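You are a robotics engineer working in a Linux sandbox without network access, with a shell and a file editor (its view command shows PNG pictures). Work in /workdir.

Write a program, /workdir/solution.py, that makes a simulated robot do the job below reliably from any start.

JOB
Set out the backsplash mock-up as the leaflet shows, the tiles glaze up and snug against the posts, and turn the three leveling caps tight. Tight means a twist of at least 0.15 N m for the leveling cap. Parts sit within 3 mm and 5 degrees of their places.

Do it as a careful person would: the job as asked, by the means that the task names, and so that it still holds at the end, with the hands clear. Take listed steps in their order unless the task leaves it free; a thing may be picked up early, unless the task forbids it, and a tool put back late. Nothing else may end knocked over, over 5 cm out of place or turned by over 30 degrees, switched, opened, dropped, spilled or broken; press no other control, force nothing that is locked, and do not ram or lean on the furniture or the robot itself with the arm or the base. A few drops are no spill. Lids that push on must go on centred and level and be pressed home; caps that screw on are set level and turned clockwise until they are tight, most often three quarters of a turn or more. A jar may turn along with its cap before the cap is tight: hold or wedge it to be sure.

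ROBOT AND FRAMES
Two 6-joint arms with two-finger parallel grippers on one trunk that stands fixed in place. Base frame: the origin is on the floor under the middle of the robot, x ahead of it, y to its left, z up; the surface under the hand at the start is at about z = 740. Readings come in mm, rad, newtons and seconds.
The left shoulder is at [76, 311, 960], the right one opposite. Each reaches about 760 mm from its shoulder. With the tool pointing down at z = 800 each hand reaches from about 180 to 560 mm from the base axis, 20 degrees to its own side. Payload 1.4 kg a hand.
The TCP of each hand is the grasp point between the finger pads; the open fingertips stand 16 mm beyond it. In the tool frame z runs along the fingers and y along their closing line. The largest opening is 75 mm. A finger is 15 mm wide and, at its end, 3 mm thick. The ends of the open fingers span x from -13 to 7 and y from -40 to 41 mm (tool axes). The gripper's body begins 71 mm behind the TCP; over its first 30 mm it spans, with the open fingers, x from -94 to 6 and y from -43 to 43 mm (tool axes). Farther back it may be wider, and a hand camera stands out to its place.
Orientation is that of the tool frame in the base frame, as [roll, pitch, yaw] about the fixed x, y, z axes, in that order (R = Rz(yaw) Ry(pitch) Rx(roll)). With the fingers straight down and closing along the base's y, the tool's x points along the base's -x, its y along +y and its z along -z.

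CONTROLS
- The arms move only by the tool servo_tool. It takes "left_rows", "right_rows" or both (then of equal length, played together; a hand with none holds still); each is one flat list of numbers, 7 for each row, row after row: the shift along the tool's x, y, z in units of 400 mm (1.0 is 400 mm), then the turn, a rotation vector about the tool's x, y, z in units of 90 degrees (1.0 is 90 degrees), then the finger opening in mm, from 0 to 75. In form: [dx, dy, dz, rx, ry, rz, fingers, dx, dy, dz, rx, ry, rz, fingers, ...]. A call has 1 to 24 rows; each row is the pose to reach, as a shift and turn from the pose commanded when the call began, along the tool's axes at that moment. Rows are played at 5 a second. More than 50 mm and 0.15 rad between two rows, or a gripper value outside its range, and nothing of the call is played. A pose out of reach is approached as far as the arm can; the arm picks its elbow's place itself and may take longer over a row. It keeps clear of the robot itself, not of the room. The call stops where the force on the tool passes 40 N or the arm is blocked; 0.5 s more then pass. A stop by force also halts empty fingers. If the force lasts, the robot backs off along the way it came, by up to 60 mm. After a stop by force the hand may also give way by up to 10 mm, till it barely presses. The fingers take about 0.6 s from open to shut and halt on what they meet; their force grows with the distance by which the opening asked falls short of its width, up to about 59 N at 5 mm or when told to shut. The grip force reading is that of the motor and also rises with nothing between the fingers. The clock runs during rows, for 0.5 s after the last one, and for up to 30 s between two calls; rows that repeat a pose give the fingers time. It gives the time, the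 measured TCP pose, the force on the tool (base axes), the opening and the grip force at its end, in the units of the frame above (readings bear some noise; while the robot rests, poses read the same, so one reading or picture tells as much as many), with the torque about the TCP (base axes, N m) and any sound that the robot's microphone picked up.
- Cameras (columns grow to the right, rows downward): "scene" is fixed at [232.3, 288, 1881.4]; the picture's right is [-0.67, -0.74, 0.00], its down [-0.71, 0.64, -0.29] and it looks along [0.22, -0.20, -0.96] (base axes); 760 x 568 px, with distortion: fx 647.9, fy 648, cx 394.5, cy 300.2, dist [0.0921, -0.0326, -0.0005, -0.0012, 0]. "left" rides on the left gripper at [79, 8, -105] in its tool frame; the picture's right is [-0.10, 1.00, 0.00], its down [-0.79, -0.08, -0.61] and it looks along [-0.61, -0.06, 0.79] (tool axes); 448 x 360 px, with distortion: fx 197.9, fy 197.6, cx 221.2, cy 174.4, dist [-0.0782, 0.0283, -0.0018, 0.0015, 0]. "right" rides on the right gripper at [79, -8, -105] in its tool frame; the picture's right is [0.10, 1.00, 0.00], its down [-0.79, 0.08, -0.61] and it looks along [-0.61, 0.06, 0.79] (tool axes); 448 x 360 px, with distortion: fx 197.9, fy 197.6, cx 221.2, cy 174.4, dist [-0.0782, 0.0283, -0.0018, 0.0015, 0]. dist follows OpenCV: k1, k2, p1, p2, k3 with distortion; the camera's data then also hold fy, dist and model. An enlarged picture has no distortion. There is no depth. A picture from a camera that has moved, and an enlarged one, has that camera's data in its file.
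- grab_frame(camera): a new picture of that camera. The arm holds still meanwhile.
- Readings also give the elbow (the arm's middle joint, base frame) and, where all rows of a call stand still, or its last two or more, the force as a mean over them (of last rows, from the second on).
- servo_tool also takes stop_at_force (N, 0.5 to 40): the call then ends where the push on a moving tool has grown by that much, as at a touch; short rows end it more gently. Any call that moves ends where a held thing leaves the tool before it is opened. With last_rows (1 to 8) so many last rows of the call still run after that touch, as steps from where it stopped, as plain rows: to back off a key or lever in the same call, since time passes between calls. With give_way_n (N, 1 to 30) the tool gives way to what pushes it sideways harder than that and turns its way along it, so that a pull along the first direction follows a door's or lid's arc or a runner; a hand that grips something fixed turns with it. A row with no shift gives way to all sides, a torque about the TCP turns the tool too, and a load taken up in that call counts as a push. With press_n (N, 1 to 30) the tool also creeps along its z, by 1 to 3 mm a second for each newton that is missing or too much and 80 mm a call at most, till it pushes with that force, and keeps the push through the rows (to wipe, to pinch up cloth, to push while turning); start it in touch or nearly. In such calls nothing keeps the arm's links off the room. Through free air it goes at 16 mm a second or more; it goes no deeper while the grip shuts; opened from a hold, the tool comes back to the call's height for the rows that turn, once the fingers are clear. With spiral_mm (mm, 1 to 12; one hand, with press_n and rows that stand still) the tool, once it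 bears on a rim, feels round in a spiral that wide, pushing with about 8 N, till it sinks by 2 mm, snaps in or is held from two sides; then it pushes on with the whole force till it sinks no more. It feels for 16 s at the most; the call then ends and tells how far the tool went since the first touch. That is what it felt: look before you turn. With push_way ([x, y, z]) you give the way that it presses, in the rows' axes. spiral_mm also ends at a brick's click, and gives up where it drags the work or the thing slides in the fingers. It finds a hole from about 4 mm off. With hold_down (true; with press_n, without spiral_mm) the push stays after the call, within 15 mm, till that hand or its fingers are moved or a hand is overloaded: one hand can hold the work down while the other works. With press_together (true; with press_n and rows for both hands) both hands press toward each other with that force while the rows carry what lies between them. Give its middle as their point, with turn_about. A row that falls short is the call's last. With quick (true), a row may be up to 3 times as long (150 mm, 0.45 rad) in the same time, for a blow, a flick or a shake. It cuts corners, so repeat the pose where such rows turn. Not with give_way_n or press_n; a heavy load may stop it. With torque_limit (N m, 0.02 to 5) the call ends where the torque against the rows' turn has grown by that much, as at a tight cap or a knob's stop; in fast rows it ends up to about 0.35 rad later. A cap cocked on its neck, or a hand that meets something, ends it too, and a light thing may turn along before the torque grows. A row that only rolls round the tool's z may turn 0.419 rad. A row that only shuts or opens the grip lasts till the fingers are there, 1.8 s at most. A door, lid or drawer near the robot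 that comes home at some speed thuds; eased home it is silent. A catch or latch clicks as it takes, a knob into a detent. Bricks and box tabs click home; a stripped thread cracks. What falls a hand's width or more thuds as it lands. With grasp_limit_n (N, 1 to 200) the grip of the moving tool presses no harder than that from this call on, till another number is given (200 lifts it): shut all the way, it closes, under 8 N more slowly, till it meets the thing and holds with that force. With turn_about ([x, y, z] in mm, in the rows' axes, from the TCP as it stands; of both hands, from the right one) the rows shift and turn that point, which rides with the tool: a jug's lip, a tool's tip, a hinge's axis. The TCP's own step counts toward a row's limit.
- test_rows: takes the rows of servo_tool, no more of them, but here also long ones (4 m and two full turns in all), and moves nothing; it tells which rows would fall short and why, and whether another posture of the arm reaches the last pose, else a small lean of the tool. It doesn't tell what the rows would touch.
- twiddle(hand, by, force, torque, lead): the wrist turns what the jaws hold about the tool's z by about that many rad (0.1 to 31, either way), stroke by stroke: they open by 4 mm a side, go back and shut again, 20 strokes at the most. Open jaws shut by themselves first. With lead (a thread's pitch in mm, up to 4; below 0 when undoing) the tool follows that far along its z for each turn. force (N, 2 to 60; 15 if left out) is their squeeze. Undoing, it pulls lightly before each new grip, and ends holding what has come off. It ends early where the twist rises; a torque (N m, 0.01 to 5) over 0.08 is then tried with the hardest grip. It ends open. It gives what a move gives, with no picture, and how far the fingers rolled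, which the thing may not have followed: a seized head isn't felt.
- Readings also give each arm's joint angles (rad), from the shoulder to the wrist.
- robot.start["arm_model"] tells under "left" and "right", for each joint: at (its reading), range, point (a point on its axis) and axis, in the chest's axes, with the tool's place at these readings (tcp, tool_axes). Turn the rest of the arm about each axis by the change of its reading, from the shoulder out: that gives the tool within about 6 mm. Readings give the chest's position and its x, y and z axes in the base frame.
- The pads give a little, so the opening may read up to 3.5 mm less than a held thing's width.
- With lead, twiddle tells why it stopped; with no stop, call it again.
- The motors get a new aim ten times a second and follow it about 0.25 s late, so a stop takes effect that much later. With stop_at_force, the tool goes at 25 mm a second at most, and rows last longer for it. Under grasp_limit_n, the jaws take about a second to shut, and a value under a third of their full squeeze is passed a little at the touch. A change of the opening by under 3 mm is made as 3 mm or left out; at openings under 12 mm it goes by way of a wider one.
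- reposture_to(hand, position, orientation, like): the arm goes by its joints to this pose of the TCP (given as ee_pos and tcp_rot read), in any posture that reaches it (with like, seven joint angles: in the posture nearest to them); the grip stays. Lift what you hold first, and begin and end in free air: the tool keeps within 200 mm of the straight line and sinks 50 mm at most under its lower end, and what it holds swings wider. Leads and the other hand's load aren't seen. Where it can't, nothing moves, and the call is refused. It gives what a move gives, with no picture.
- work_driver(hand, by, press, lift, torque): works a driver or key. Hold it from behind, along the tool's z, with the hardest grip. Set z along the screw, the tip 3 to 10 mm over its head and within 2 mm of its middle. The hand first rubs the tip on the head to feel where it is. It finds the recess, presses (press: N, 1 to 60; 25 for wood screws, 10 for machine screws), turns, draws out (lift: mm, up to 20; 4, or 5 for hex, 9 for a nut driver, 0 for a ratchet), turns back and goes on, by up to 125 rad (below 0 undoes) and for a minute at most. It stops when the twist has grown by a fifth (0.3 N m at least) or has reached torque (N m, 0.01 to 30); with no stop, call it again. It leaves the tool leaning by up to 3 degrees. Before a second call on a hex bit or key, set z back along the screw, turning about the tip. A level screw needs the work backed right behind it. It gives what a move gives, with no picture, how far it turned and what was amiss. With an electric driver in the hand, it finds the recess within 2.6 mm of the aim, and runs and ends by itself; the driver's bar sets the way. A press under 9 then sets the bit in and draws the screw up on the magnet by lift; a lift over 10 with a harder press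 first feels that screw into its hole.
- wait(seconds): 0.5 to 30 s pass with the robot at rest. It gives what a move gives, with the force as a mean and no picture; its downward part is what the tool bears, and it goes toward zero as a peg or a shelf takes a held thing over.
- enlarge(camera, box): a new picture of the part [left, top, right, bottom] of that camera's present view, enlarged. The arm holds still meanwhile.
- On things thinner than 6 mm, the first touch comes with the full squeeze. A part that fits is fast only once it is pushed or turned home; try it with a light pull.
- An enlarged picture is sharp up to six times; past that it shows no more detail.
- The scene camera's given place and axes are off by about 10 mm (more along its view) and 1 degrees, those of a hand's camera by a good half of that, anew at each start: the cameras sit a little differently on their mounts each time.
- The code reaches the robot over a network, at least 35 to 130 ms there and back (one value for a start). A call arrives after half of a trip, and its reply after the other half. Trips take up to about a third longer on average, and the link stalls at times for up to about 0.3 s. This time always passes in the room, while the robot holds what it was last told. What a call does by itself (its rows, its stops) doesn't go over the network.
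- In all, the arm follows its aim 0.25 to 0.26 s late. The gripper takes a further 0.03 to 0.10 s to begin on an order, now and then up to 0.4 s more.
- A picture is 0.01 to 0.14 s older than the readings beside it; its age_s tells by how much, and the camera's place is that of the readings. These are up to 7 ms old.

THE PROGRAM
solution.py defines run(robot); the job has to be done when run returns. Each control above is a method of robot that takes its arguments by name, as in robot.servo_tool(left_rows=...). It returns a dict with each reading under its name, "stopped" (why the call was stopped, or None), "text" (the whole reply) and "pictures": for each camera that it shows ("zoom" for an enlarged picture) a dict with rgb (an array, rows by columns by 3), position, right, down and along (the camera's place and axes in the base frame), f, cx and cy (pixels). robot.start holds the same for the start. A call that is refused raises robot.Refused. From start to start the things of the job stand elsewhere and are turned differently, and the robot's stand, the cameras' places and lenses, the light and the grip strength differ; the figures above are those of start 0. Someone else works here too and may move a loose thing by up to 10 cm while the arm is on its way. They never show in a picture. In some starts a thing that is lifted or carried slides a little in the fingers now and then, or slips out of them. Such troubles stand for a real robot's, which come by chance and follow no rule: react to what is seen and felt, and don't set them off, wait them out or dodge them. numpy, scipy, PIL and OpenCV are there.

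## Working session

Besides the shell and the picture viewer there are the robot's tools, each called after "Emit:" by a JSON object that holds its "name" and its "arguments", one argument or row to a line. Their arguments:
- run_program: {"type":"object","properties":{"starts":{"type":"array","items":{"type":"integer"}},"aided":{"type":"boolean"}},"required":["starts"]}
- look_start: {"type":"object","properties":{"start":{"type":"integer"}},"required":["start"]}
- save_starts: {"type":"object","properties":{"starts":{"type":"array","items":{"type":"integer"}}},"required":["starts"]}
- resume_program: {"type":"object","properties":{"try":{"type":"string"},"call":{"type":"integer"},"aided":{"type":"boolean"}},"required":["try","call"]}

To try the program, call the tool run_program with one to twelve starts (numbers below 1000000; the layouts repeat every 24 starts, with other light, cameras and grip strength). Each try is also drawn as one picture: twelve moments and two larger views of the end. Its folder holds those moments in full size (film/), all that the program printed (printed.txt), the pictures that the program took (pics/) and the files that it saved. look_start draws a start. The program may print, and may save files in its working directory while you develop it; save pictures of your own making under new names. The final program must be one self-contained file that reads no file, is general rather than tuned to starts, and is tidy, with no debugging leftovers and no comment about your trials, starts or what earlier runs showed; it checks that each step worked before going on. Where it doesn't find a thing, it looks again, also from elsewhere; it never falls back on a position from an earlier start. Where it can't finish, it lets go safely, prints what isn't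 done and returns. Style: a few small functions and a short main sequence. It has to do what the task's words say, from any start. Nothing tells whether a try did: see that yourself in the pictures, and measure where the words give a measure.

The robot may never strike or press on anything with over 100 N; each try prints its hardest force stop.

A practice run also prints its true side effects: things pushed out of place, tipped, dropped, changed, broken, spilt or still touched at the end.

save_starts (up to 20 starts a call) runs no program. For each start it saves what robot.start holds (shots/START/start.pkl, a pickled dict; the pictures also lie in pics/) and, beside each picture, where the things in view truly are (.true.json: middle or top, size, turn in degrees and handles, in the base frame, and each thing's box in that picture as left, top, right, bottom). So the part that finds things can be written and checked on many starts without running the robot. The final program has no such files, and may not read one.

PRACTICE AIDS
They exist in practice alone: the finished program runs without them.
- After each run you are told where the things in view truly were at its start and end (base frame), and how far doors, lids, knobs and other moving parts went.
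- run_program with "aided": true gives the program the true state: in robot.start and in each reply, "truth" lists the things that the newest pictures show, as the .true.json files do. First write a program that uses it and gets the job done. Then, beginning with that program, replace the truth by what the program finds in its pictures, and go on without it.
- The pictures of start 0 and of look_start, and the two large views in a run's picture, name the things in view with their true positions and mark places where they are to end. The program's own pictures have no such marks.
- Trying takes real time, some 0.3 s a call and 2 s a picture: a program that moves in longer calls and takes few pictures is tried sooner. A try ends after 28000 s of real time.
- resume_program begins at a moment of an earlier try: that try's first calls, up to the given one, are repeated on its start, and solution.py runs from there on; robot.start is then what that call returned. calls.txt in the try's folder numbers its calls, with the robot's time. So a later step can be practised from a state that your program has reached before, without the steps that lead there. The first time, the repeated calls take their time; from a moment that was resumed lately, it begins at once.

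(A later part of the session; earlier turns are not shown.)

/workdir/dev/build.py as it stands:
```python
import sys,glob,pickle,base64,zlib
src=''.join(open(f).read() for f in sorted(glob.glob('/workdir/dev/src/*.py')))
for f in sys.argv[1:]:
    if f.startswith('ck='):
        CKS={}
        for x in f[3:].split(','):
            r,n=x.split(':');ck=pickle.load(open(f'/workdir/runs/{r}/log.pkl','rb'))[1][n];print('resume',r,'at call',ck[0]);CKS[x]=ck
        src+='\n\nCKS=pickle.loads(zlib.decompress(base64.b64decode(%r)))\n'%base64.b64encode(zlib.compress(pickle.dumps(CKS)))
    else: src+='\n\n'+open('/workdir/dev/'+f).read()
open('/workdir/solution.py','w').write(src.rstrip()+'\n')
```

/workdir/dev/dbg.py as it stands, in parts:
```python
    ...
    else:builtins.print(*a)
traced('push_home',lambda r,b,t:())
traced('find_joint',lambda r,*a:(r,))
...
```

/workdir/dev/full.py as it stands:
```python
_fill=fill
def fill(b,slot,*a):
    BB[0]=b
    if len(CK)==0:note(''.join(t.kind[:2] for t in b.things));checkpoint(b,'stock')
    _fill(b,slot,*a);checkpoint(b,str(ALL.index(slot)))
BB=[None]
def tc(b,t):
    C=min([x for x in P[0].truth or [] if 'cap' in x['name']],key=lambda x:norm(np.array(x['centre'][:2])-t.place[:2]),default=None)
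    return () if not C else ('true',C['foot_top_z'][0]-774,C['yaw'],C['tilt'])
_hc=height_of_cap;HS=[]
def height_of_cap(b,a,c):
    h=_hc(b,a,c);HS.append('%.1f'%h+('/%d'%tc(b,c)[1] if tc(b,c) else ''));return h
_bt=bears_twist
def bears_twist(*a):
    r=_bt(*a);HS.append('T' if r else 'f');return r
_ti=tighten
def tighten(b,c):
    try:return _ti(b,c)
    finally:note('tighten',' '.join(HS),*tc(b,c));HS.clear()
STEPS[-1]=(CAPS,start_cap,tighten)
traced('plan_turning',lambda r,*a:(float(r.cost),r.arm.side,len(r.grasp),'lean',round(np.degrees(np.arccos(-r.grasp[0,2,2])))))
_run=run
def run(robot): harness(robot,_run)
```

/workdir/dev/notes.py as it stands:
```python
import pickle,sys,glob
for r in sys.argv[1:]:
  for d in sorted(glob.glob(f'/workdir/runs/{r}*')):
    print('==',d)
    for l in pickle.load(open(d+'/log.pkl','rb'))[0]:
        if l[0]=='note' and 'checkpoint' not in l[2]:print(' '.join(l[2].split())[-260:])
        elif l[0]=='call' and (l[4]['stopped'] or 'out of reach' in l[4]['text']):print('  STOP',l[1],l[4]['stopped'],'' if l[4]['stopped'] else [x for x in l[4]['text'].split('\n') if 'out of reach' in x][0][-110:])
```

```bash
cd /workdir/dev; python3 notes.py 031
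```

```text
== /workdir/runs/031_start1
[66 t121] boletetetetecrhahatrspspcacacabl
[81 t155] pick teal tile l c 0.42 lean 30 w 48.90 [-0.8 0. -0.4 0. -0.1 0. ]
[96 t181] inspect teal tile [-52. 27.] [-1. 0.6 -0.1 0.7] true-me [ 1. -0.4 0.1 0.3 0. ]
[104 t198] pick teal tile l c 1.53 lean 35 w 48.90 [-0.7 0. -0.2 0. 0.1 0. ]
[124 t243] inspect teal tile [52. 27.] [0.2 8.6 0.2 1.4] true-me [-0.2 0.6 -0.2 0.6 0. ]
[131 t256] pick teal tile r c 0.17 lean 15 w 49.10 [-0.8 0. -1. -0. -0.4 0. ]
[147 t283] inspect teal tile [52. 27.] [-0.1 -0.1 0.1 -0.2] true-me [ 0.1 0.3 -0.1 0.2 0. ]
[158 t302] pick half tile r c 2.10 lean 35 w 49.10 [ 0.1 0. -0. 0. -0. 0. ]
[175 t338] inspect half tile [-130. 27.] [-2.4 0.7 0.2 -0.1] true-me [ 1.2 -0.5 -0.2 0.1 0. ]
[185 t357] drag half tile l to [490.8 94. ] got [489.7 91.4]
[188 t361] inspect half tile [-130. 27.] [-1.5 -0.3 0.2 0.7] true-me [ 0.3 -0.5 -0.2 0.3 0. ]
[197 t380] pick half tile r c 0.27 lean 5 w 49.10 [-1. 0. -0.5 0. -0.1 0. ]
[213 t406] inspect half tile [130. 27.] [ 0.1 -0.3 0.2 -0. ] true-me [ 0.1 1.5 -0.2 0. 0. ]
[224 t431] pick cream tile l c 0.75 lean 10 w 49.40 [-0.1 0. -2.9 0. 0. 0. ]
[240 t453] inspect cream tile [ 0. -27.] [ -0.2 -20.6 -0.3 0.1] true-me [ 0.2 0.4 0.3 -0.1 0. ]
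== /workdir/runs/031_start3
[68 t125] boletetetetecrhahatrspspcacacabl
[85 t166] pick teal tile r c 0.00 lean 5 w 49.20 [-1.2 0. -0.6 0. -0.2 0. ]
[101 t189] inspect teal tile [-52. 27.] [0. 0.3 0.4 0.1] true-me [-0.8 -0.6 -0.4 0.9 0. ]
[108 t208] pick teal tile l c 2.00 lean 5 stage w 49.20 [-0.6 0. -2.2 0. -0.3 0. ]
[125 t248] pick teal tile r c 0.00 lean 5 w 49.40 [-2. 0. -1.9 0. -0.6 0. ]
[141 t272] inspect teal tile [52. 27.] [0.4 0.3 0.2 0. ] true-me [-0.8 0.7 -0.2 -0. 0. ]
[143 t279] examine half tile True [ 735.2 -578.7] vs exp [-8. -5.6 0.1]
[154 t296] pick half tile r c 3.23 lean 30 w 47.20 [-0.3 -0. -0.1 0. -0.2 0. ]
[156 t302] held False [ 0. 0. 0. 0. -0. -0.]
[168 t321] inspect half tile [-130. 27.] [-1.9 1.4 0. -0.4] true-me [ 0.1 -0.9 -0. 0.4 0. ]
[177 t335] drag half tile r to [ 287.7 -197.1] got [ 289.2 -197.6]
[180 t337] inspect half tile [-130. 27.] [-0.3 0.3 -0. 0.2] true-me [ 0.1 -1.2 0. -0.2 0. ]
[184 t351] TROUBLE the half tile is not where it was
[189 t368] examine half tile True [ 725.7 -577.6] vs exp [ 8.6 4.3 90.6]
[207 t408] drag half tile r to [ 545.8 -571.2] got [ 541.4 -573.7]
[210 t414] examine half tile True [ 549.1 -574.7] vs exp [-3.2 7.1 -0.7]
[218 t428] pick half tile r c 2.63 lean 25 stage w 47.10 [-1.8 -0. -0.9 -0. -0.4 0. ]
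[237 t481] pick half tile r c 0.23 lean 15 w 49.00 [-1.9 0. -0.9 0. -0.4 0. ]
[239 t485] held True [ 0.1 -0.7 -1.7 -0.5 -0.2 0.4]
[252 t503] inspect half tile [130. 27.] [-0.4 0.4 0.2 0.3] true-me [-0.5 1.4 -0.2 0.7 0. ]
[260 t518] pick cream tile r c 1.42 lean 35 w 49.00 [1.4 0. 0.8 0. 0.1 0. ]
[262 t523] held True [ 1.7 -0.5 -2.8 0.1 0.3 0.7]
[273 t534] inspect cream tile [ 0. -27.] [ -2.6 -19.9 -0.2 -0.1] true-me [-0.5 -0.3 0.2 0.1 0. ]
[283 t549] pick cream tile r c 0.67 lean 5 w 49.40 [-0. 0. -1. 0. -0. 0.]
[296 t561] inspect cream tile [ 0. -27.] [ 1.3 -20.2 -0.2 0. ] true-me [-0.3 -0.1 0.2 1. 0. ]
[302 t571] pick cream tile r c 0.50 lean 5 w 49.40 [-0.6 0. -2.1 0. -0.3 0. ]
[315 t584] inspect cream tile [ 0. -27.] [ -0.2 -19.7 -0.2 -0. ] true-me [ 0.3 -0.3 0.2 0. 0. ]
```

```bash
cd /workdir/dev; sed -i "s/traced('push_home',lambda r,b,t:())/traced('push_home',lambda r,b,t,a:(float(a),))/" dbg.py; python3 build.py dbg.py full.py
```

```text
(no output)
```

Emit:
{"name": "run_program", "arguments": {
  "starts": [1,3,2,4],
  "aided": true
}}

```text
start 1: the program ran to its end; ended at 2355 s after 1205 calls; force stops 0; side effects: none; picture: runs/032_start1/film.png
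truly, at the start (base frame, mm): tile mock-up board middle [466.0, -37.0, 769.0], turned -90.0 degrees; cream half tile middle [480.0, -395.0, 745.0], turned 163.0 degrees; teal subway tile middle [424.0, 251.0, 745.0], turned -87.0 degrees; teal subway tile middle [662.0, 444.0, 745.0], turned 8.0 degrees; cream half tile middle [572.0, -392.0, 745.0], turned -43.0 degrees; teal subway tile middle [653.0, 205.0, 745.0], turned 101.0 degrees; cream subway tile middle [551.0, 254.0, 745.0], turned -107.0 degrees; teal subway tile middle [343.0, 394.0, 745.0], turned -95.0 degrees; joint spacer middle [689.0, -437.0, 752.0], turned 56.0 degrees; joint spacer middle [613.0, -72.0, 752.0], turned -68.0 degrees; edge trim middle [322.0, 56.0, 745.0], turned -78.0 degrees; leveling cap middle [267.0, -281.0, 757.0], turned 11.0 degrees; leveling cap middle [395.0, -372.0, 757.0], turned -43.0 degrees; leveling cap middle [349.0, -484.0, 757.0], turned -122.0 degrees
truly, at the end (base frame, mm): tile mock-up board middle [467.0, -38.0, 769.0], turned -90.0 degrees; cream half tile middle [493.0, -168.0, 769.0], turned -90.0 degrees; teal subway tile middle [494.0, 14.0, 769.0], turned -90.0 degrees; teal subway tile middle [440.0, 67.0, 769.0], turned -91.0 degrees; cream half tile middle [494.0, 92.0, 769.0], turned 91.0 degrees; teal subway tile middle [440.0, -144.0, 769.0], turned 90.0 degrees; cream subway tile middle [440.0, -38.0, 769.0], turned 91.0 degrees; teal subway tile middle [494.0, -90.0, 769.0], turned 90.0 degrees; joint spacer middle [434.0, -92.0, 778.0], turned 89.0 degrees; edge trim middle [407.0, -38.0, 769.0], turned -90.0 degrees; leveling cap middle [466.0, -142.0, 791.0], turned -99.0 degrees; leveling cap middle [467.0, -38.0, 791.0], turned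 81.0 degrees; leveling cap middle [467.0, 66.0, 791.0], turned -100.0 degrees
calls 1205 t 2355.2

start 3: the program ran to its end; ended at 1977 s after 993 calls; force stops 0; side effects: none; picture: runs/032_start3/film.png
truly, at the start (base frame, mm): tile mock-up board middle [425.0, -186.0, 769.0], turned 16.0 degrees; cream half tile middle [732.0, -585.0, 745.0], turned 57.0 degrees; teal subway tile middle [346.0, 7.0, 745.0], turned -175.0 degrees; teal subway tile middle [618.0, 244.0, 745.0], turned 87.0 degrees; cream half tile middle [542.0, -626.0, 745.0], turned -133.0 degrees; teal subway tile middle [693.0, 39.0, 745.0], turned 28.0 degrees; cream subway tile middle [520.0, 47.0, 745.0], turned -85.0 degrees; teal subway tile middle [500.0, 254.0, 745.0], turned -144.0 degrees; joint spacer middle [382.0, -364.0, 752.0], turned -115.0 degrees; joint spacer middle [506.0, -367.0, 752.0], turned 67.0 degrees; edge trim middle [713.0, -209.0, 745.0], turned 86.0 degrees; leveling cap middle [263.0, -405.0, 757.0], turned 106.0 degrees; leveling cap middle [327.0, -387.0, 757.0], turned 153.0 degrees; leveling cap middle [388.0, -415.0, 757.0], turned -15.0 degrees
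truly, at the end (base frame, mm): tile mock-up board middle [423.0, -186.0, 769.0], turned 17.0 degrees; cream half tile middle [540.0, -123.0, 769.0], turned -163.0 degrees; teal subway tile middle [366.0, -175.0, 769.0], turned -163.0 degrees; teal subway tile middle [329.0, -242.0, 769.0], turned -164.0 degrees; cream half tile middle [291.0, -197.0, 769.0], turned -163.0 degrees; teal subway tile middle [532.0, -182.0, 769.0], turned 16.0 degrees; cream subway tile middle [430.0, -212.0, 769.0], turned -164.0 degrees; teal subway tile middle [466.0, -145.0, 769.0], turned -163.0 degrees; joint spacer middle [483.0, -200.0, 778.0], turned -164.0 degrees; joint spacer middle [379.0, -229.0, 778.0], turned 17.0 degrees; edge trim middle [440.0, -243.0, 769.0], turned 17.0 degrees; leveling cap middle [523.0, -156.0, 791.0], turned -63.0 degrees; leveling cap middle [324.0, -215.0, 791.0], turned -14.0 degrees; leveling cap middle [423.0, -186.0, 791.0], turned 45.0 degrees
calls 993 t 1976.6

start 2: the program ran to its end; ended at 1017 s after 501 calls; force stops 5, the hardest at 40 N; side effects: none; picture: runs/032_start2/film.png
truly, at the start (base frame, mm): tile mock-up board middle [468.0, -120.0, 769.0], turned -90.0 degrees; cream half tile middle [557.0, -482.0, 745.0], turned -92.0 degrees; teal subway tile middle [311.0, 109.0, 745.0], turned 104.0 degrees; teal subway tile middle [474.0, 283.0, 745.0], turned 130.0 degrees; cream half tile middle [457.0, -454.0, 745.0], turned -92.0 degrees; teal subway tile middle [604.0, 217.0, 745.0], turned 57.0 degrees; cream subway tile middle [460.0, 145.0, 745.0], turned -119.0 degrees; teal subway tile middle [280.0, 292.0, 745.0], turned 140.0 degrees; joint spacer middle [266.0, -288.0,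 752.0], turned 54.0 degrees; joint spacer middle [732.0, -482.0, 752.0], turned -59.0 degrees; edge trim middle [636.0, -259.0, 745.0], turned -96.0 degrees; leveling cap middle [250.0, -224.0, 757.0], turned 5.0 degrees; leveling cap middle [283.0, -368.0, 757.0], turned 31.0 degrees; leveling cap middle [359.0, -487.0, 757.0], turned -165.0 degrees
truly, at the end (base frame, mm): tile mock-up board middle [468.0, -120.0, 769.0], turned -90.0 degrees; cream half tile middle [495.0, -250.0, 769.0], turned 90.0 degrees; teal subway tile middle [495.0, -69.0, 769.0], turned 90.0 degrees; teal subway tile middle [495.0, -172.0, 769.0], turned 90.0 degrees; cream half tile middle [496.0, 9.0, 769.0], turned 90.0 degrees; teal subway tile middle [441.0, -224.0, 769.0], turned -89.0 degrees; cream subway tile middle [441.0, -120.0, 769.0], turned -90.0 degrees; teal subway tile middle [442.0, -15.0, 769.0], turned 91.0 degrees; joint spacer middle [266.0, -288.0, 752.0], turned 54.0 degrees; joint spacer middle [307.0, -405.0, 750.0], turned 128.0 degrees; edge trim middle [627.0, -256.0, 745.0], turned -98.0 degrees; leveling cap middle [250.0, -224.0, 757.0], turned 5.0 degrees; leveling cap middle [283.0, -368.0, 757.0], turned 31.0 degrees; leveling cap middle [359.0, -487.0, 757.0], turned -165.0 degrees
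Stopped: row 1 steps farther than a row can; nothing moved.  Not done: the spacer at (-52, -30) on the board; the spacer at (52, -30) on the board; the trim at (0, -60) on the board; the cap at (0, 0) on the board; the cap at (-104, 0) on the board; the cap at (104, 0) on the board.
calls 500 t 1017.1

start 4: the program ran to its end; ended at 306 s after 137 calls; force stops 0; side effects: none; picture: runs/032_start4/film.png
truly, at the start (base frame, mm): tile mock-up board middle [489.0, -131.0, 769.0], turned -94.0 degrees; cream half tile middle [625.0, -418.0, 745.0], turned 7.0 degrees; teal subway tile middle [318.0, 44.0, 745.0], turned -92.0 degrees; teal subway tile middle [532.0, 404.0, 745.0], turned -107.0 degrees; cream half tile middle [513.0, -560.0, 745.0], turned -31.0 degrees; teal subway tile middle [647.0, 248.0, 745.0], turned 6.0 degrees; cream subway tile middle [440.0, 139.0, 745.0], turned 83.0 degrees; teal subway tile middle [308.0, 255.0, 745.0], turned -90.0 degrees; joint spacer middle [665.0, -502.0, 752.0], turned -22.0 degrees; joint spacer middle [439.0, -376.0, 749.0], turned -169.0 degrees; edge trim middle [688.0, -291.0, 745.0], turned -86.0 degrees; leveling cap middle [263.0, -218.0, 757.0], turned 99.0 degrees; leveling cap middle [440.0, -468.0, 757.0], turned 47.0 degrees; leveling cap middle [388.0, -564.0, 757.0], turned -13.0 degrees
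truly, at the end (base frame, mm): tile mock-up board middle [553.0, -153.0, 769.0], turned -112.0 degrees; cream half tile middle [625.0, -418.0, 745.0], turned 7.0 degrees; teal subway tile middle [615.0, -127.0, 769.0], turned -121.0 degrees; teal subway tile middle [532.0, 404.0, 745.0], turned -107.0 degrees; cream half tile middle [513.0, -560.0, 745.0], turned -31.0 degrees; teal subway tile middle [647.0, 248.0, 745.0], turned 6.0 degrees; cream subway tile middle [440.0, 139.0, 745.0], turned 83.0 degrees; teal subway tile middle [326.0, -79.0, 745.0], turned -81.0 degrees; joint spacer middle [665.0, -502.0, 752.0], turned -22.0 degrees; joint spacer middle [439.0, -376.0, 749.0], turned -169.0 degrees; edge trim middle [688.0, -291.0, 745.0], turned -86.0 degrees; leveling cap middle [263.0, -218.0, 757.0], turned 99.0 degrees; leveling cap middle [440.0, -468.0, 757.0], turned 47.0 degrees; leveling cap middle [388.0, -564.0, 757.0], turned -13.0 degrees
Stopped: row 1 steps farther than a row can; nothing moved.  Not done: the teal tile at (52, 27) on the board; the half tile at (-130, 27) on the board; the half tile at (130, 27) on the board; the cream tile at (0, -27) on the board; the teal tile at (-105, -27) on the board; the teal tile at (105, -27) on the board; the spacer at (-52, -30) on the board; the spacer at (52, -30) on the board; the trim at (0, -60) on the board; the cap at (0, 0) on the board; the cap at (-104, 0) on the board; the cap at (104, 0) on the board.
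calls 136 t 306.3
```

```bash
cd /workdir/dev; python3 notes.py 032 | grep -v "pick .* c [01]\.[0-9]* lean [0-9]* w" | cut -c1-200
```

```text
== /workdir/runs/032_start1
[66 t120] boletetetetecrhahatrspspcacacabl
[97 t181] inspect teal tile [-52. 27.] [-0.9 0.7 -0.1 0.8] true-me [ 0.9 -0.5 0.1 0.2 0. ]
[125 t242] inspect teal tile [52. 27.] [0.9 9. 0.1 1. ] true-me [ 0.1 1.2 -0.1 0. 0. ]
[149 t282] inspect teal tile [52. 27.] [ 0.2 0.3 0. -0.6] true-me [-0.2 0.9 -0. 0.6 0. ]
[166 t316] held True [-1.5 -0.4 0.8 -0. -0. -0.1]
[183 t352] inspect half tile [-130. 27.] [-5.5 0.4 0.2 -0.2] true-me [ 0.3 -0.2 -0.2 0.2 0. ]
[205 t385] inspect half tile [-130. 27.] [-1. -0.2 0.2 0.6] true-me [ 0.8 -0.6 -0.2 0.4 0. ]
[230 t430] inspect half tile [130. 27.] [ 0.3 -0.3 0.2 -0.3] true-me [-0.1 0.5 -0.2 0.3 0. ]
[244 t463] held True [ 0.2 -0.6 2.1 -0.1 -0.5 -1.2]
[255 t474] inspect cream tile [ 0. -27.] [ 0.8 -20.6 -0.3 0.1] true-me [ 0.2 -0.6 0.3 -0.1 0. ]
[261 t485] push_home -0.00
[264 t488] inspect cream tile [ 0. -27.] [ 1.7 -0.3 -0.4 -2.1] true-me [0.3 0.1 0.4 0.1 0. ]
[272 t501] push_home 6.00
[275 t504] inspect cream tile [ 0. -27.] [ 1.6 -0.2 -0.3 -1.8] true-me [ 0.4 0. 0.3 -0.2 0. ]
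[283 t517] push_home 5.31
[286 t520] inspect cream tile [ 0. -27.] [ 1.3 -0.2 -0.3 -1.8] true-me [ 0.7 -0. 0.3 -0.2 0. ]
[294 t533] push_home 5.34
[297 t536] inspect cream tile [ 0. -27.] [ 1.9 -0.2 -0.3 -1.8] true-me [ 0.1 0. 0.3 -0.2 0. ]
[306 t555] drag cream tile l to [417. -37.9] got [411.5 -37.8]
[331 t598] inspect cream tile [ 0. -27.] [ -0.9 -20.6 -0.4 0.2] true-me [1.9 0.4 0.4 0.8 0. ]
[338 t610] push_home -0.00
[341 t613] inspect cream tile [ 0. -27.] [-1.1 -0.3 -0.3 0.8] true-me [1.1 0.1 0.3 0.2 0. ]
[349 t626] push_home -2.55
[352 t630] inspect cream tile [ 0. -27.] [-1. -0.3 -0.3 0.9] true-me [1. 0.1 0.3 0.1 0. ]
[361 t644] push_home -2.59
[364 t647] inspect cream tile [ 0. -27.] [-1.3 -0.3 -0.3 0.8] true-me [1.3 0.1 0.3 0.2 0. ]
[371 t659] push_home -2.41
[374 t662] inspect cream tile [ 0. -27.] [-0.9 -0.3 -0.3 0.7] true-me [0.9 0.1 0.3 0.3 0. ]
[395 t700] inspect teal tile [-105. -27.] [ -2.8 -19.1 -0.1 0.1] true-me [ 0.6 -1.1 0.1 -0.1 0. ]
[404 t714] held False [0. 0. 0. 0. 0. 0.]
[417 t728] inspect teal tile [-105. -27.] [ 1.3 -20.6 -0.2 -0.1] true-me [ 0.5 -0.6 0.2 0.1 0. ]
[425 t742] push_home 0.00
[428 t745] inspect teal tile [-105. -27.] [ 1.5 0.1 -0.1 -1.6] true-me [ 0.3 -1.3 0.1 0.6 0. ]
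[436 t758] push_home 4.88
[439 t762] inspect teal tile [-105. -27.] [ 1.8 0.3 -0. -0.9] true-me [ 1. -1.5 0. -0.1 0. ]
[449 t778] push_home 2.66
[452 t781] inspect teal tile [-105. -27.] [ 1.9 0.3 -0. -0.8] true-me [ 0.9 -1.5 0. -0.2 0. ]
[462 t797] push_home 2.46
[465 t800] inspect teal tile [-105. -27.] [ 1.8 0.3 -0. -0.8] true-me [ 1. -1.5 0. -0.2 0. ]
[474 t815] drag teal tile l to [418.1 66.7] got [401.7 72.6]
[498 t846] inspect teal tile [-105. -27.] [ 0.1 -20. -0.2 -0.3] true-me [ 0.7 -1.2 0.2 0.3 0. ]
[507 t860] push_home 0.00
[510 t864] inspect teal tile [-105. -27.] [-0.3 0.3 -0.1 -0.5] true-me [ 0.1 0.5 0.1 -0.5 0. ]
[520 t888] drag teal tile l to [539.2 246.3] got [531.1 247.2]
[545 t933] inspect teal tile [105. -27.] [ 0.5 -18.3 -0.3 0.3] true-me [-0.3 0.1 0.3 -0.3 0. ]
[552 t946] push_home -0.00
[555 t949] inspect teal tile [105. -27.] [ 0.8 0.3 -0. 0.5] true-me [ 0.4 -0.5 0. -0.5 0. ]
[557 t954] examine spacer False [617.6 -70.1] vs exp [ 0. 0. -0.]
[569 t974] find_joint [49.5 55.4]
[574 t981] lower_into 4.39 [ 54.2 -31.7 5.5] [-0.5 -0.6 -0.3]
[579 t987] inspect spacer [ 52. -30.] [ 0.4 -2.8 -0. -2.5] true-me [ 0.3 -1.2 0.3 0.5 0. ]
[590 t1000] find_joint [49.9 55.8]
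[594 t1006] lower_into 5.64 [ 53.4 -31.2 4.3] [-0.3 -0.1 -0.2]
[599 t1011] inspect spacer [ 52. -30.] [ 1.2 -1.8 0. -0.9] true-me [ 0.5 -1.2 0.3 -0.1 0. ]
[621 t1050] look_again [('spacer', array([617., -72.]))]
[621 t1050] examine spacer False [617. -72.] vs exp [0. 0. 0.]
[643 t1086] look_again [('spacer', array([626., -70.]))]
[645 t1090] examine spacer True [613. -70.9] vs exp [-12.6 0.9 12.1]
[656 t1107] find_joint [-55.6 -50.4]
[662 t1115] lower_into 5.15 [-51.8 -31. 4.8] [-0.3 -0.4 -0.4]
[667 t1121] inspect spacer [-52. -30.] [-0.4 0.3 -0.1 -0.7] true-me [ 1.7 -1.3 0.4 0.7 0. ]
[697 t1176] TROUBLE the trim is not to be seen in its place
[699 t1181] examine trim True [368.6 -43.9] vs exp [ 1.7 -33.8 4.7]
[701 t1186] TROUBLE the trim is not where it was
[754 t1340] TROUBLE the trim does not find its pins
[785 t1393] inspect trim [ 0. -60.] [ 0.8 0.1 0. -0.1] true-me [ 0.2 -1.1 -0. 0.1 0. ]
[789 t1402] examine cap False [ 263. -281.] vs exp [0. 0. 0.]
[806 t1434] lower_into 7.23 [ 2.2 -3. 26.7] [-0.9 -1. 0.2]
[812 t1449] plan_turning 1.06 right 16 lean 15
  STOP 896 stopped in row 10 (right hand): the torque grew by the amount asked; the commanded pose is now the measured one 
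[905 t1677] tighten 11.0/11 10.0/10 8.1/9 6.8/8 5.9/7 4.6/5 3.2/4 1.8/3 f 0.6/2 f 0.0/0 f 0.0/0 T true 0.00 81.00 0
[920 t1703] lower_into 8.14 [-102.6 -1.4 25.8] [-0.4 -0.8 0. ]
[926 t1719] plan_turning 1.28 left 16 lean 10
[1022 t1948] tighten 12.0/11 9.2/10 8.2/9 7.2/8 5.8/6 3.9/5 3.1/4 1.8/3 f 0.0/1 f 0.0/0 f 0.0/0 T true 0.00 -100.00 0
[1044 t1987] look_again [('cap', array([ 265., -282.]))]
[1044 t1987] examine cap False [ 265. -282.] vs exp [0. 0. 0.]
[1067 t2030] look_again [('cap', array([ 265., -282.]))]
[1067 t2030] examine cap False [ 264.9 -281.6] vs exp [-0. -0. -0.]
[1089 t2066] look_again [('cap', array([ 269., -289.]))]
[1091 t2071] examine cap True [ 268.3 -280.1] vs exp [ 8.9 0.7 -1.8]
[1107 t2100] lower_into 10.25 [106. -3.1 23.7] [-1.2 -0.9 -0.1]
[1113 t2116] plan_turning 0.76 right 16 lean 0
[1202 t2346] tighten 12.0/11 10.1/10 9.0/9 7.9/8 6.4/7 5.3/5 3.9/4 3.1/3 1.4/2 f 0.0/0 f 0.0/0 T true 0.00 -99.00 0
== /workdir/runs/032_start2
[68 t126] boletetetetecrhahatrspspcacacabl
[100 t195] inspect teal tile [-52. 27.] [ 0.2 0. 0.1 -0.2] true-me [-0.2 0.2 -0.1 0.2 0. ]
[108 t216] pick teal tile l c 2.00 lean 5 stage w 49.20 [-1.4 0. -0.7 0. -0.6 0. ]
[140 t283] inspect teal tile [52. 27.] [-0.2 0.1 0.1 -0.2] true-me [ 0.2 0.1 -0.1 0.2 0. ]
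[166 t332] inspect half tile [-130. 27.] [-0.4 0.1 -0. 0. ] true-me [ 0.2 0.1 0. -0. 0. ]
[176 t356] held True [ 1.7 -0.1 -1. -0.1 0.1 -0.1]
[188 t376] inspect half tile [130. 27.] [-0.1 0.3 0.2 0.3] true-me [ 0.3 -0.1 -0.2 -0.3 0. ]
[212 t424] inspect cream tile [ 0. -27.] [ 0.4 -21.5 -0.3 0. ] true-me [ 0.6 0.3 0.3 -0. 0. ]
[219 t437] push_home -0.00
[222 t440] inspect cream tile [ 0. -27.] [-0.8 -0.3 -0.4 1.1] true-me [ 0.8 0.1 0.4 -0.1 0. ]
[230 t454] push_home -3.16
[233 t458] inspect cream tile [ 0. -27.] [-0.9 -0.3 -0.5 1. ] true-me [1.9 0.1 0.5 0. 0. ]
[241 t472] push_home -2.94
[244 t476] inspect cream tile [ 0. -27.] [-1.1 -0.3 -0.5 0.9] true-me [2.1 0.1 0.5 0.1 0. ]
[251 t489] push_home -2.66
[254 t493] inspect cream tile [ 0. -27.] [-1.2 -0.4 -0.5 1. ] true-me [2.2 0.2 0.5 0. 0. ]
[270 t524] held False [ 0. -0. 0. -0. -0. 0.]
[283 t538] inspect teal tile [-105. -27.] [ 1.6 -20.4 -0.3 0.1] true-me [ 1.2 -0.8 0.3 -0.1 0. ]
[309 t580] inspect teal tile [-105. -27.] [ -0.8 -19.2 -0.4 0.1] true-me [ 0.6 -0. 0.4 -0.1 0. ]
[317 t594] push_home -0.00
[320 t598] inspect teal tile [-105. -27.] [-1.1 -0.1 -0.1 0.9] true-me [ 0.9 -0.1 0.1 0.1 0. ]
[326 t608] push_home -2.71
[329 t612] inspect teal tile [-105. -27.] [-1.1 0.1 -0.1 0.9] true-me [0.9 0.7 0.1 0.1 0. ]
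[335 t622] push_home -2.65
[338 t626] inspect teal tile [-105. -27.] [-1.1 0.1 -0.1 0.9] true-me [0.9 0.7 0.1 0.1 0. ]
[345 t638] push_home -2.70
[348 t641] inspect teal tile [-105. -27.] [-0.9 0. -0. 0.8] true-me [ 0.7 -0.2 0. 0.2 0. ]
[376 t701] inspect teal tile [105. -27.] [ -2.5 -20.2 -0.3 -0.5] true-me [-0.3 -1. 0.3 -0.5 0. ]
[384 t717] held True [ 0.4 0.3 1.6 -0.2 -2.5 -0.7]
[387 t720] held True [-0.4 0. -1.4 0.2 2. -0.1]
[393 t728] inspect teal tile [105. -27.] [ -0.9 -21.4 -0.3 0. ] true-me [ 0.1 -0.8 0.3 -0. 0. ]
[399 t740] push_home -0.00
[402 t745] inspect teal tile [105. -27.] [-1.1 0. -0.1 1.1] true-me [ 0.3 -1.2 0.1 -0.1 0. ]
[410 t759] push_home -3.19
[413 t763] inspect teal tile [105. -27.] [-1.2 0. -0. 1. ] true-me [ 0.4 -0.2 0. -0. 0. ]
[420 t776] push_home -3.08
[423 t781] inspect teal tile [105. -27.] [-1.1 0.1 -0. 1.1] true-me [ 0.3 -0.3 0. -0.1 0. ]
[430 t794] push_home -3.43
[433 t798] inspect teal tile [105. -27.] [-1. 0.1 -0.1 1.1] true-me [ 0.2 -0.3 0.1 -0.1 0. ]
[435 t802] examine spacer False [ 251.5 -291.8] vs exp [ 0. -0. -0.]
[449 t831] pick spacer r c 5.62 lean 55 w 18.90 [-14.5 -0. -5.3 -0. -1.2 0. ]
  STOP 451 stopped in row 11 (right hand): the force on the tool passed its limit at 40 N (the readings are from after the stop); the commanded pose is now the measured one 
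[460 t871] held True [-3.4 -1.8 2.5 -1.7 -1.1 -0.4]
[462 t871] find_joint [48.8 53.8]
  STOP 464 stopped in row 10 (right hand): the force on the tool passed its limit at 40 N (the readings are from after the stop); the commanded pose is now the measured one 
  STOP 471 stopped in row 9 (right hand): the force on the tool passed its limit at 40 N (the readings are from after the stop); the commanded pose is now the measured one 
  STOP 474 stopped in row 16 (right hand): the force on the tool passed its limit at 40 N (the readings are from after the stop); the commanded pose is now the measured one 
  STOP 479 stopped in row 23 (right hand): the force on the tool passed its limit at 40 N (the readings are from after the stop); the commanded pose is now the measured one 
== /workdir/runs/032_start3
[68 t125] boletetetetecrhahatrspspcacacabl
[102 t192] inspect teal tile [-52. 27.] [0.4 0.3 0.4 0.1] true-me [-1.1 -0.5 -0.4 -0.1 0. ]
[105 t203] TROUBLE the teal tile is not where it was
[110 t210] examine teal tile True [508.2 343.2] vs exp [65.4 56.3 0.9]
[117 t223] pick teal tile l c 2.00 lean 5 stage w 49.20 [-0.6 0. -1.8 0. -0.1 0. ]
[149 t284] inspect teal tile [52. 27.] [0.5 0.3 0.2 0. ] true-me [-0.9 0.8 -0.2 -0. 0. ]
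[161 t307] pick half tile r c 3.22 lean 30 w 46.90 [ 2.1 -0. 0.9 0. 0.3 0. ]
[163 t312] held True [ 0.1 -0.9 -1.6 -1.3 -0.3 0.1]
[176 t332] inspect half tile [-130. 27.] [-2.3 0.9 -0. 0.5] true-me [-0.7 -1.1 0. 0.5 0. ]
[185 t347] drag half tile r to [ 287.5 -197. ] got [ 288.8 -198.7]
[188 t349] inspect half tile [-130. 27.] [-0.7 0.1 -0. 1. ] true-me [-0.4 -0.8 0. 0. 0. ]
[208 t391] drag half tile r to [ 568.2 -573.1] got [ 559.6 -575.5]
[211 t398] examine half tile True [ 566.5 -576. ] vs exp [-3.3 6.1 -0.7]
[219 t411] pick half tile r c 2.65 lean 30 stage w 47.10 [-1.3 0. -0.9 0. -0.1 0. ]
[241 t470] held True [-0.2 -0.4 -1.9 -0.3 -0.4 0.3]
[254 t488] inspect half tile [130. 27.] [-0.4 0.4 0.2 0.4] true-me [-0.5 1.4 -0.2 0.6 0. ]
[266 t511] held True [ 1.7 -0.1 -2.6 0.2 0.1 1.1]
[276 t520] inspect cream tile [ 0. -27.] [ -1.4 -20. -0.1 0. ] true-me [-0.5 0.5 0.1 1. 0. ]
[300 t548] inspect cream tile [ 0. -27.] [ -1.1 -19.9 -0.2 -0. ] true-me [0.2 0.1 0.2 0. 0. ]
[308 t559] push_home 0.00
[311 t561] inspect cream tile [ 0. -27.] [-1.1 -0.1 -0. -0.3] true-me [-0.3 0.3 0. 0.3 0. ]
[324 t593] drag teal tile l to [546.4 251.8] got [536.3 256. ]
[326 t598] examine teal tile True [543.2 255.7] vs exp [-0. -6.8 -0.1]
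[333 t612] pick teal tile l c 2.50 lean 5 stage w 49.20 [-0.4 0. -0.4 0. -0.2 0. ]
[365 t664] inspect teal tile [-105. -27.] [ -0.4 -19.5 0.1 0.2] true-me [ 1.2 -0.8 -0.1 0.8 0. ]
[371 t673] push_home -0.00
[374 t675] inspect teal tile [-105. -27.] [-0.2 -0. 0.4 -0.4] true-me [ 0.1 -1.4 -0.4 0.4 0. ]
[386 t706] drag teal tile l to [510.2 97.1] got [503.6 97.7]
[388 t711] examine teal tile True [509.9 96.6] vs exp [ 5. -4. -0.]
[399 t737] held True [ 0.9 -0.4 -2.6 0.2 0.4 0.5]
[411 t749] inspect teal tile [105. -27.] [ 0.2 -18.8 0.1 0.1] true-me [-0.5 0.1 -0.1 -0.1 0. ]
[418 t759] push_home -0.00
[421 t761] inspect teal tile [105. -27.] [ 0.4 -0.4 0.1 -1.7] true-me [ 0.4 0. -0.1 0.7 0. ]
[429 t773] push_home 5.10
[432 t774] inspect teal tile [105. -27.] [ 1.4 -0.1 0.1 -0.1] true-me [-0.7 -1.2 -0.1 -0.9 0. ]
[447 t801] find_joint [-53.1 -49.6]
[454 t812] lower_into -1.67 [-49. -30. 11.7] [ 0. 0.2 -0.1]
[458 t814] find_joint [-53.4 -50.2]
[464 t822] lower_into -1.04 [-50.4 -29.9 11. ] [ 0.1 0. -0.3]
[468 t824] find_joint [-53.2 -50. ]
[474 t833] lower_into -0.62 [-49.4 -29.5 10.6] [-0. -0. -0.4]
[478 t835] find_joint [-53.2 -49.9]
[486 t846] lower_into -0.90 [-50.5 -30.1 10.9] [ 0. -0.2 0.3]
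[490 t848] find_joint [-52.9 -49.5]
[496 t857] lower_into -0.83 [-49.6 -30.3 10.8] [ 0.2 -0.4 -0.4]
[500 t859] find_joint [-52.7 -49.3]
[507 t869] lower_into -1.08 [-47.2 -30.2 11.1] [ 0.1 -0.3 -0.2]
[511 t871] find_joint [-52.6 -49.2]
[517 t880] lower_into -1.13 [-50.1 -29.8 11.1] [ 0. -0.2 -0.3]
[521 t882] find_joint [-52.4 -48.9]
[527 t891] lower_into -0.98 [-48.8 -29.5 11. ] [ 0.5 -0.1 -0.3]
[530 t893] TROUBLE the spacer at (-52, -30) on the board does not go in
[547 t926] find_joint [-53.7 -51. ]
[553 t935] lower_into 0.63 [-51.4 -29.7 9.4] [-0.3 -0.1 0.5]
[557 t937] find_joint [-53.9 -51.4]
[564 t946] lower_into 5.18 [-54.9 -29.3 4.8] [0.6 0.8 0.1]
[570 t956] inspect spacer [-52. -30.] [-2.5 1.2 -0. 0.4] true-me [-0.2 -0.4 0.3 -0.4 0. ]
[581 t971] find_joint [49.2 55.7]
[585 t977] lower_into 4.43 [ 50.9 -29.5 5.6] [ 0.5 0.5 -0.2]
[590 t985] inspect spacer [ 52. -30.] [ 1.3 0.3 0.1 -0.2] true-me [-0.3 -1.2 0.2 -0.8 0. ]
[602 t1013] drag trim r to [666.5 -27.5] got [653.6 -15.6]
[616 t1046] pick trim r c 7.35 lean 46 stage w 13.00 [-0.4 0. -1.7 0. 0.4 0. ]
[627 t1078] examine trim True [305.6 122.3] vs exp [ -2. -14.6 -7.9]
[651 t1126] inspect trim [ 0. -60.] [-1.1 0.3 0. 0.1] true-me [ 1.5 -0.7 -0. 0.9 0. ]
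[672 t1170] lower_into 8.89 [-2.9 0.2 25.1] [-0. 0.8 -0.7]
[678 t1186] plan_turning 0.75 right 16 lean 0
[764 t1421] tighten 12.0/12 12.0/10 11.1/9 9.3/8 8.8/7 6.8/5 6.5/4 4.5/3 3.7/2 2.2/0 f 0.8/0 T true 0.00 45.00 0
[779 t1455] lower_into 6.29 [-106.2 -0.1 27.7] [0. 0.9 1.8]
[785 t1471] plan_turning 0.75 right 16 lean 0
  STOP 866 stopped in row 8 (right hand): the torque grew by the amount asked; the commanded pose is now the measured one 
[875 t1692] tighten 11.5/11 10.4/10 9.1/9 7.8/8 6.4/6 5.3/5 3.8/4 2.4/3 f 1.1/1 f 0.4/0 f 0.0/0 T true 0.00 -14.00 0
[892 t1728] lower_into 8.44 [100.3 -0.2 25.5] [-0.3 1.4 0.9]
[898 t1744] plan_turning 0.95 right 16 lean 10
  STOP 981 stopped in row 11 (right hand): the torque grew by the amount asked; the commanded pose is now the measured one 
[990 t1967] tighten 11.1/11 9.3/10 8.2/9 7.9/8 6.6/7 3.7/5 3.3/4 1.5/3 f 1.0/2 f 0.0/0 f 0.0/0 T true 0.00 -63.00 0
== /workdir/runs/032_start4
[62 t114] boletetetetecrhahahatrspspcacacabl
[97 t185] inspect teal tile [-52. 27.] [ 0.2 -0.3 0.2 -0.2] true-me [-0.2 1. -0.2 0.2 0. ]
[113 t234] held False [ 0. 0. 0. 0. -0. 0.]
```

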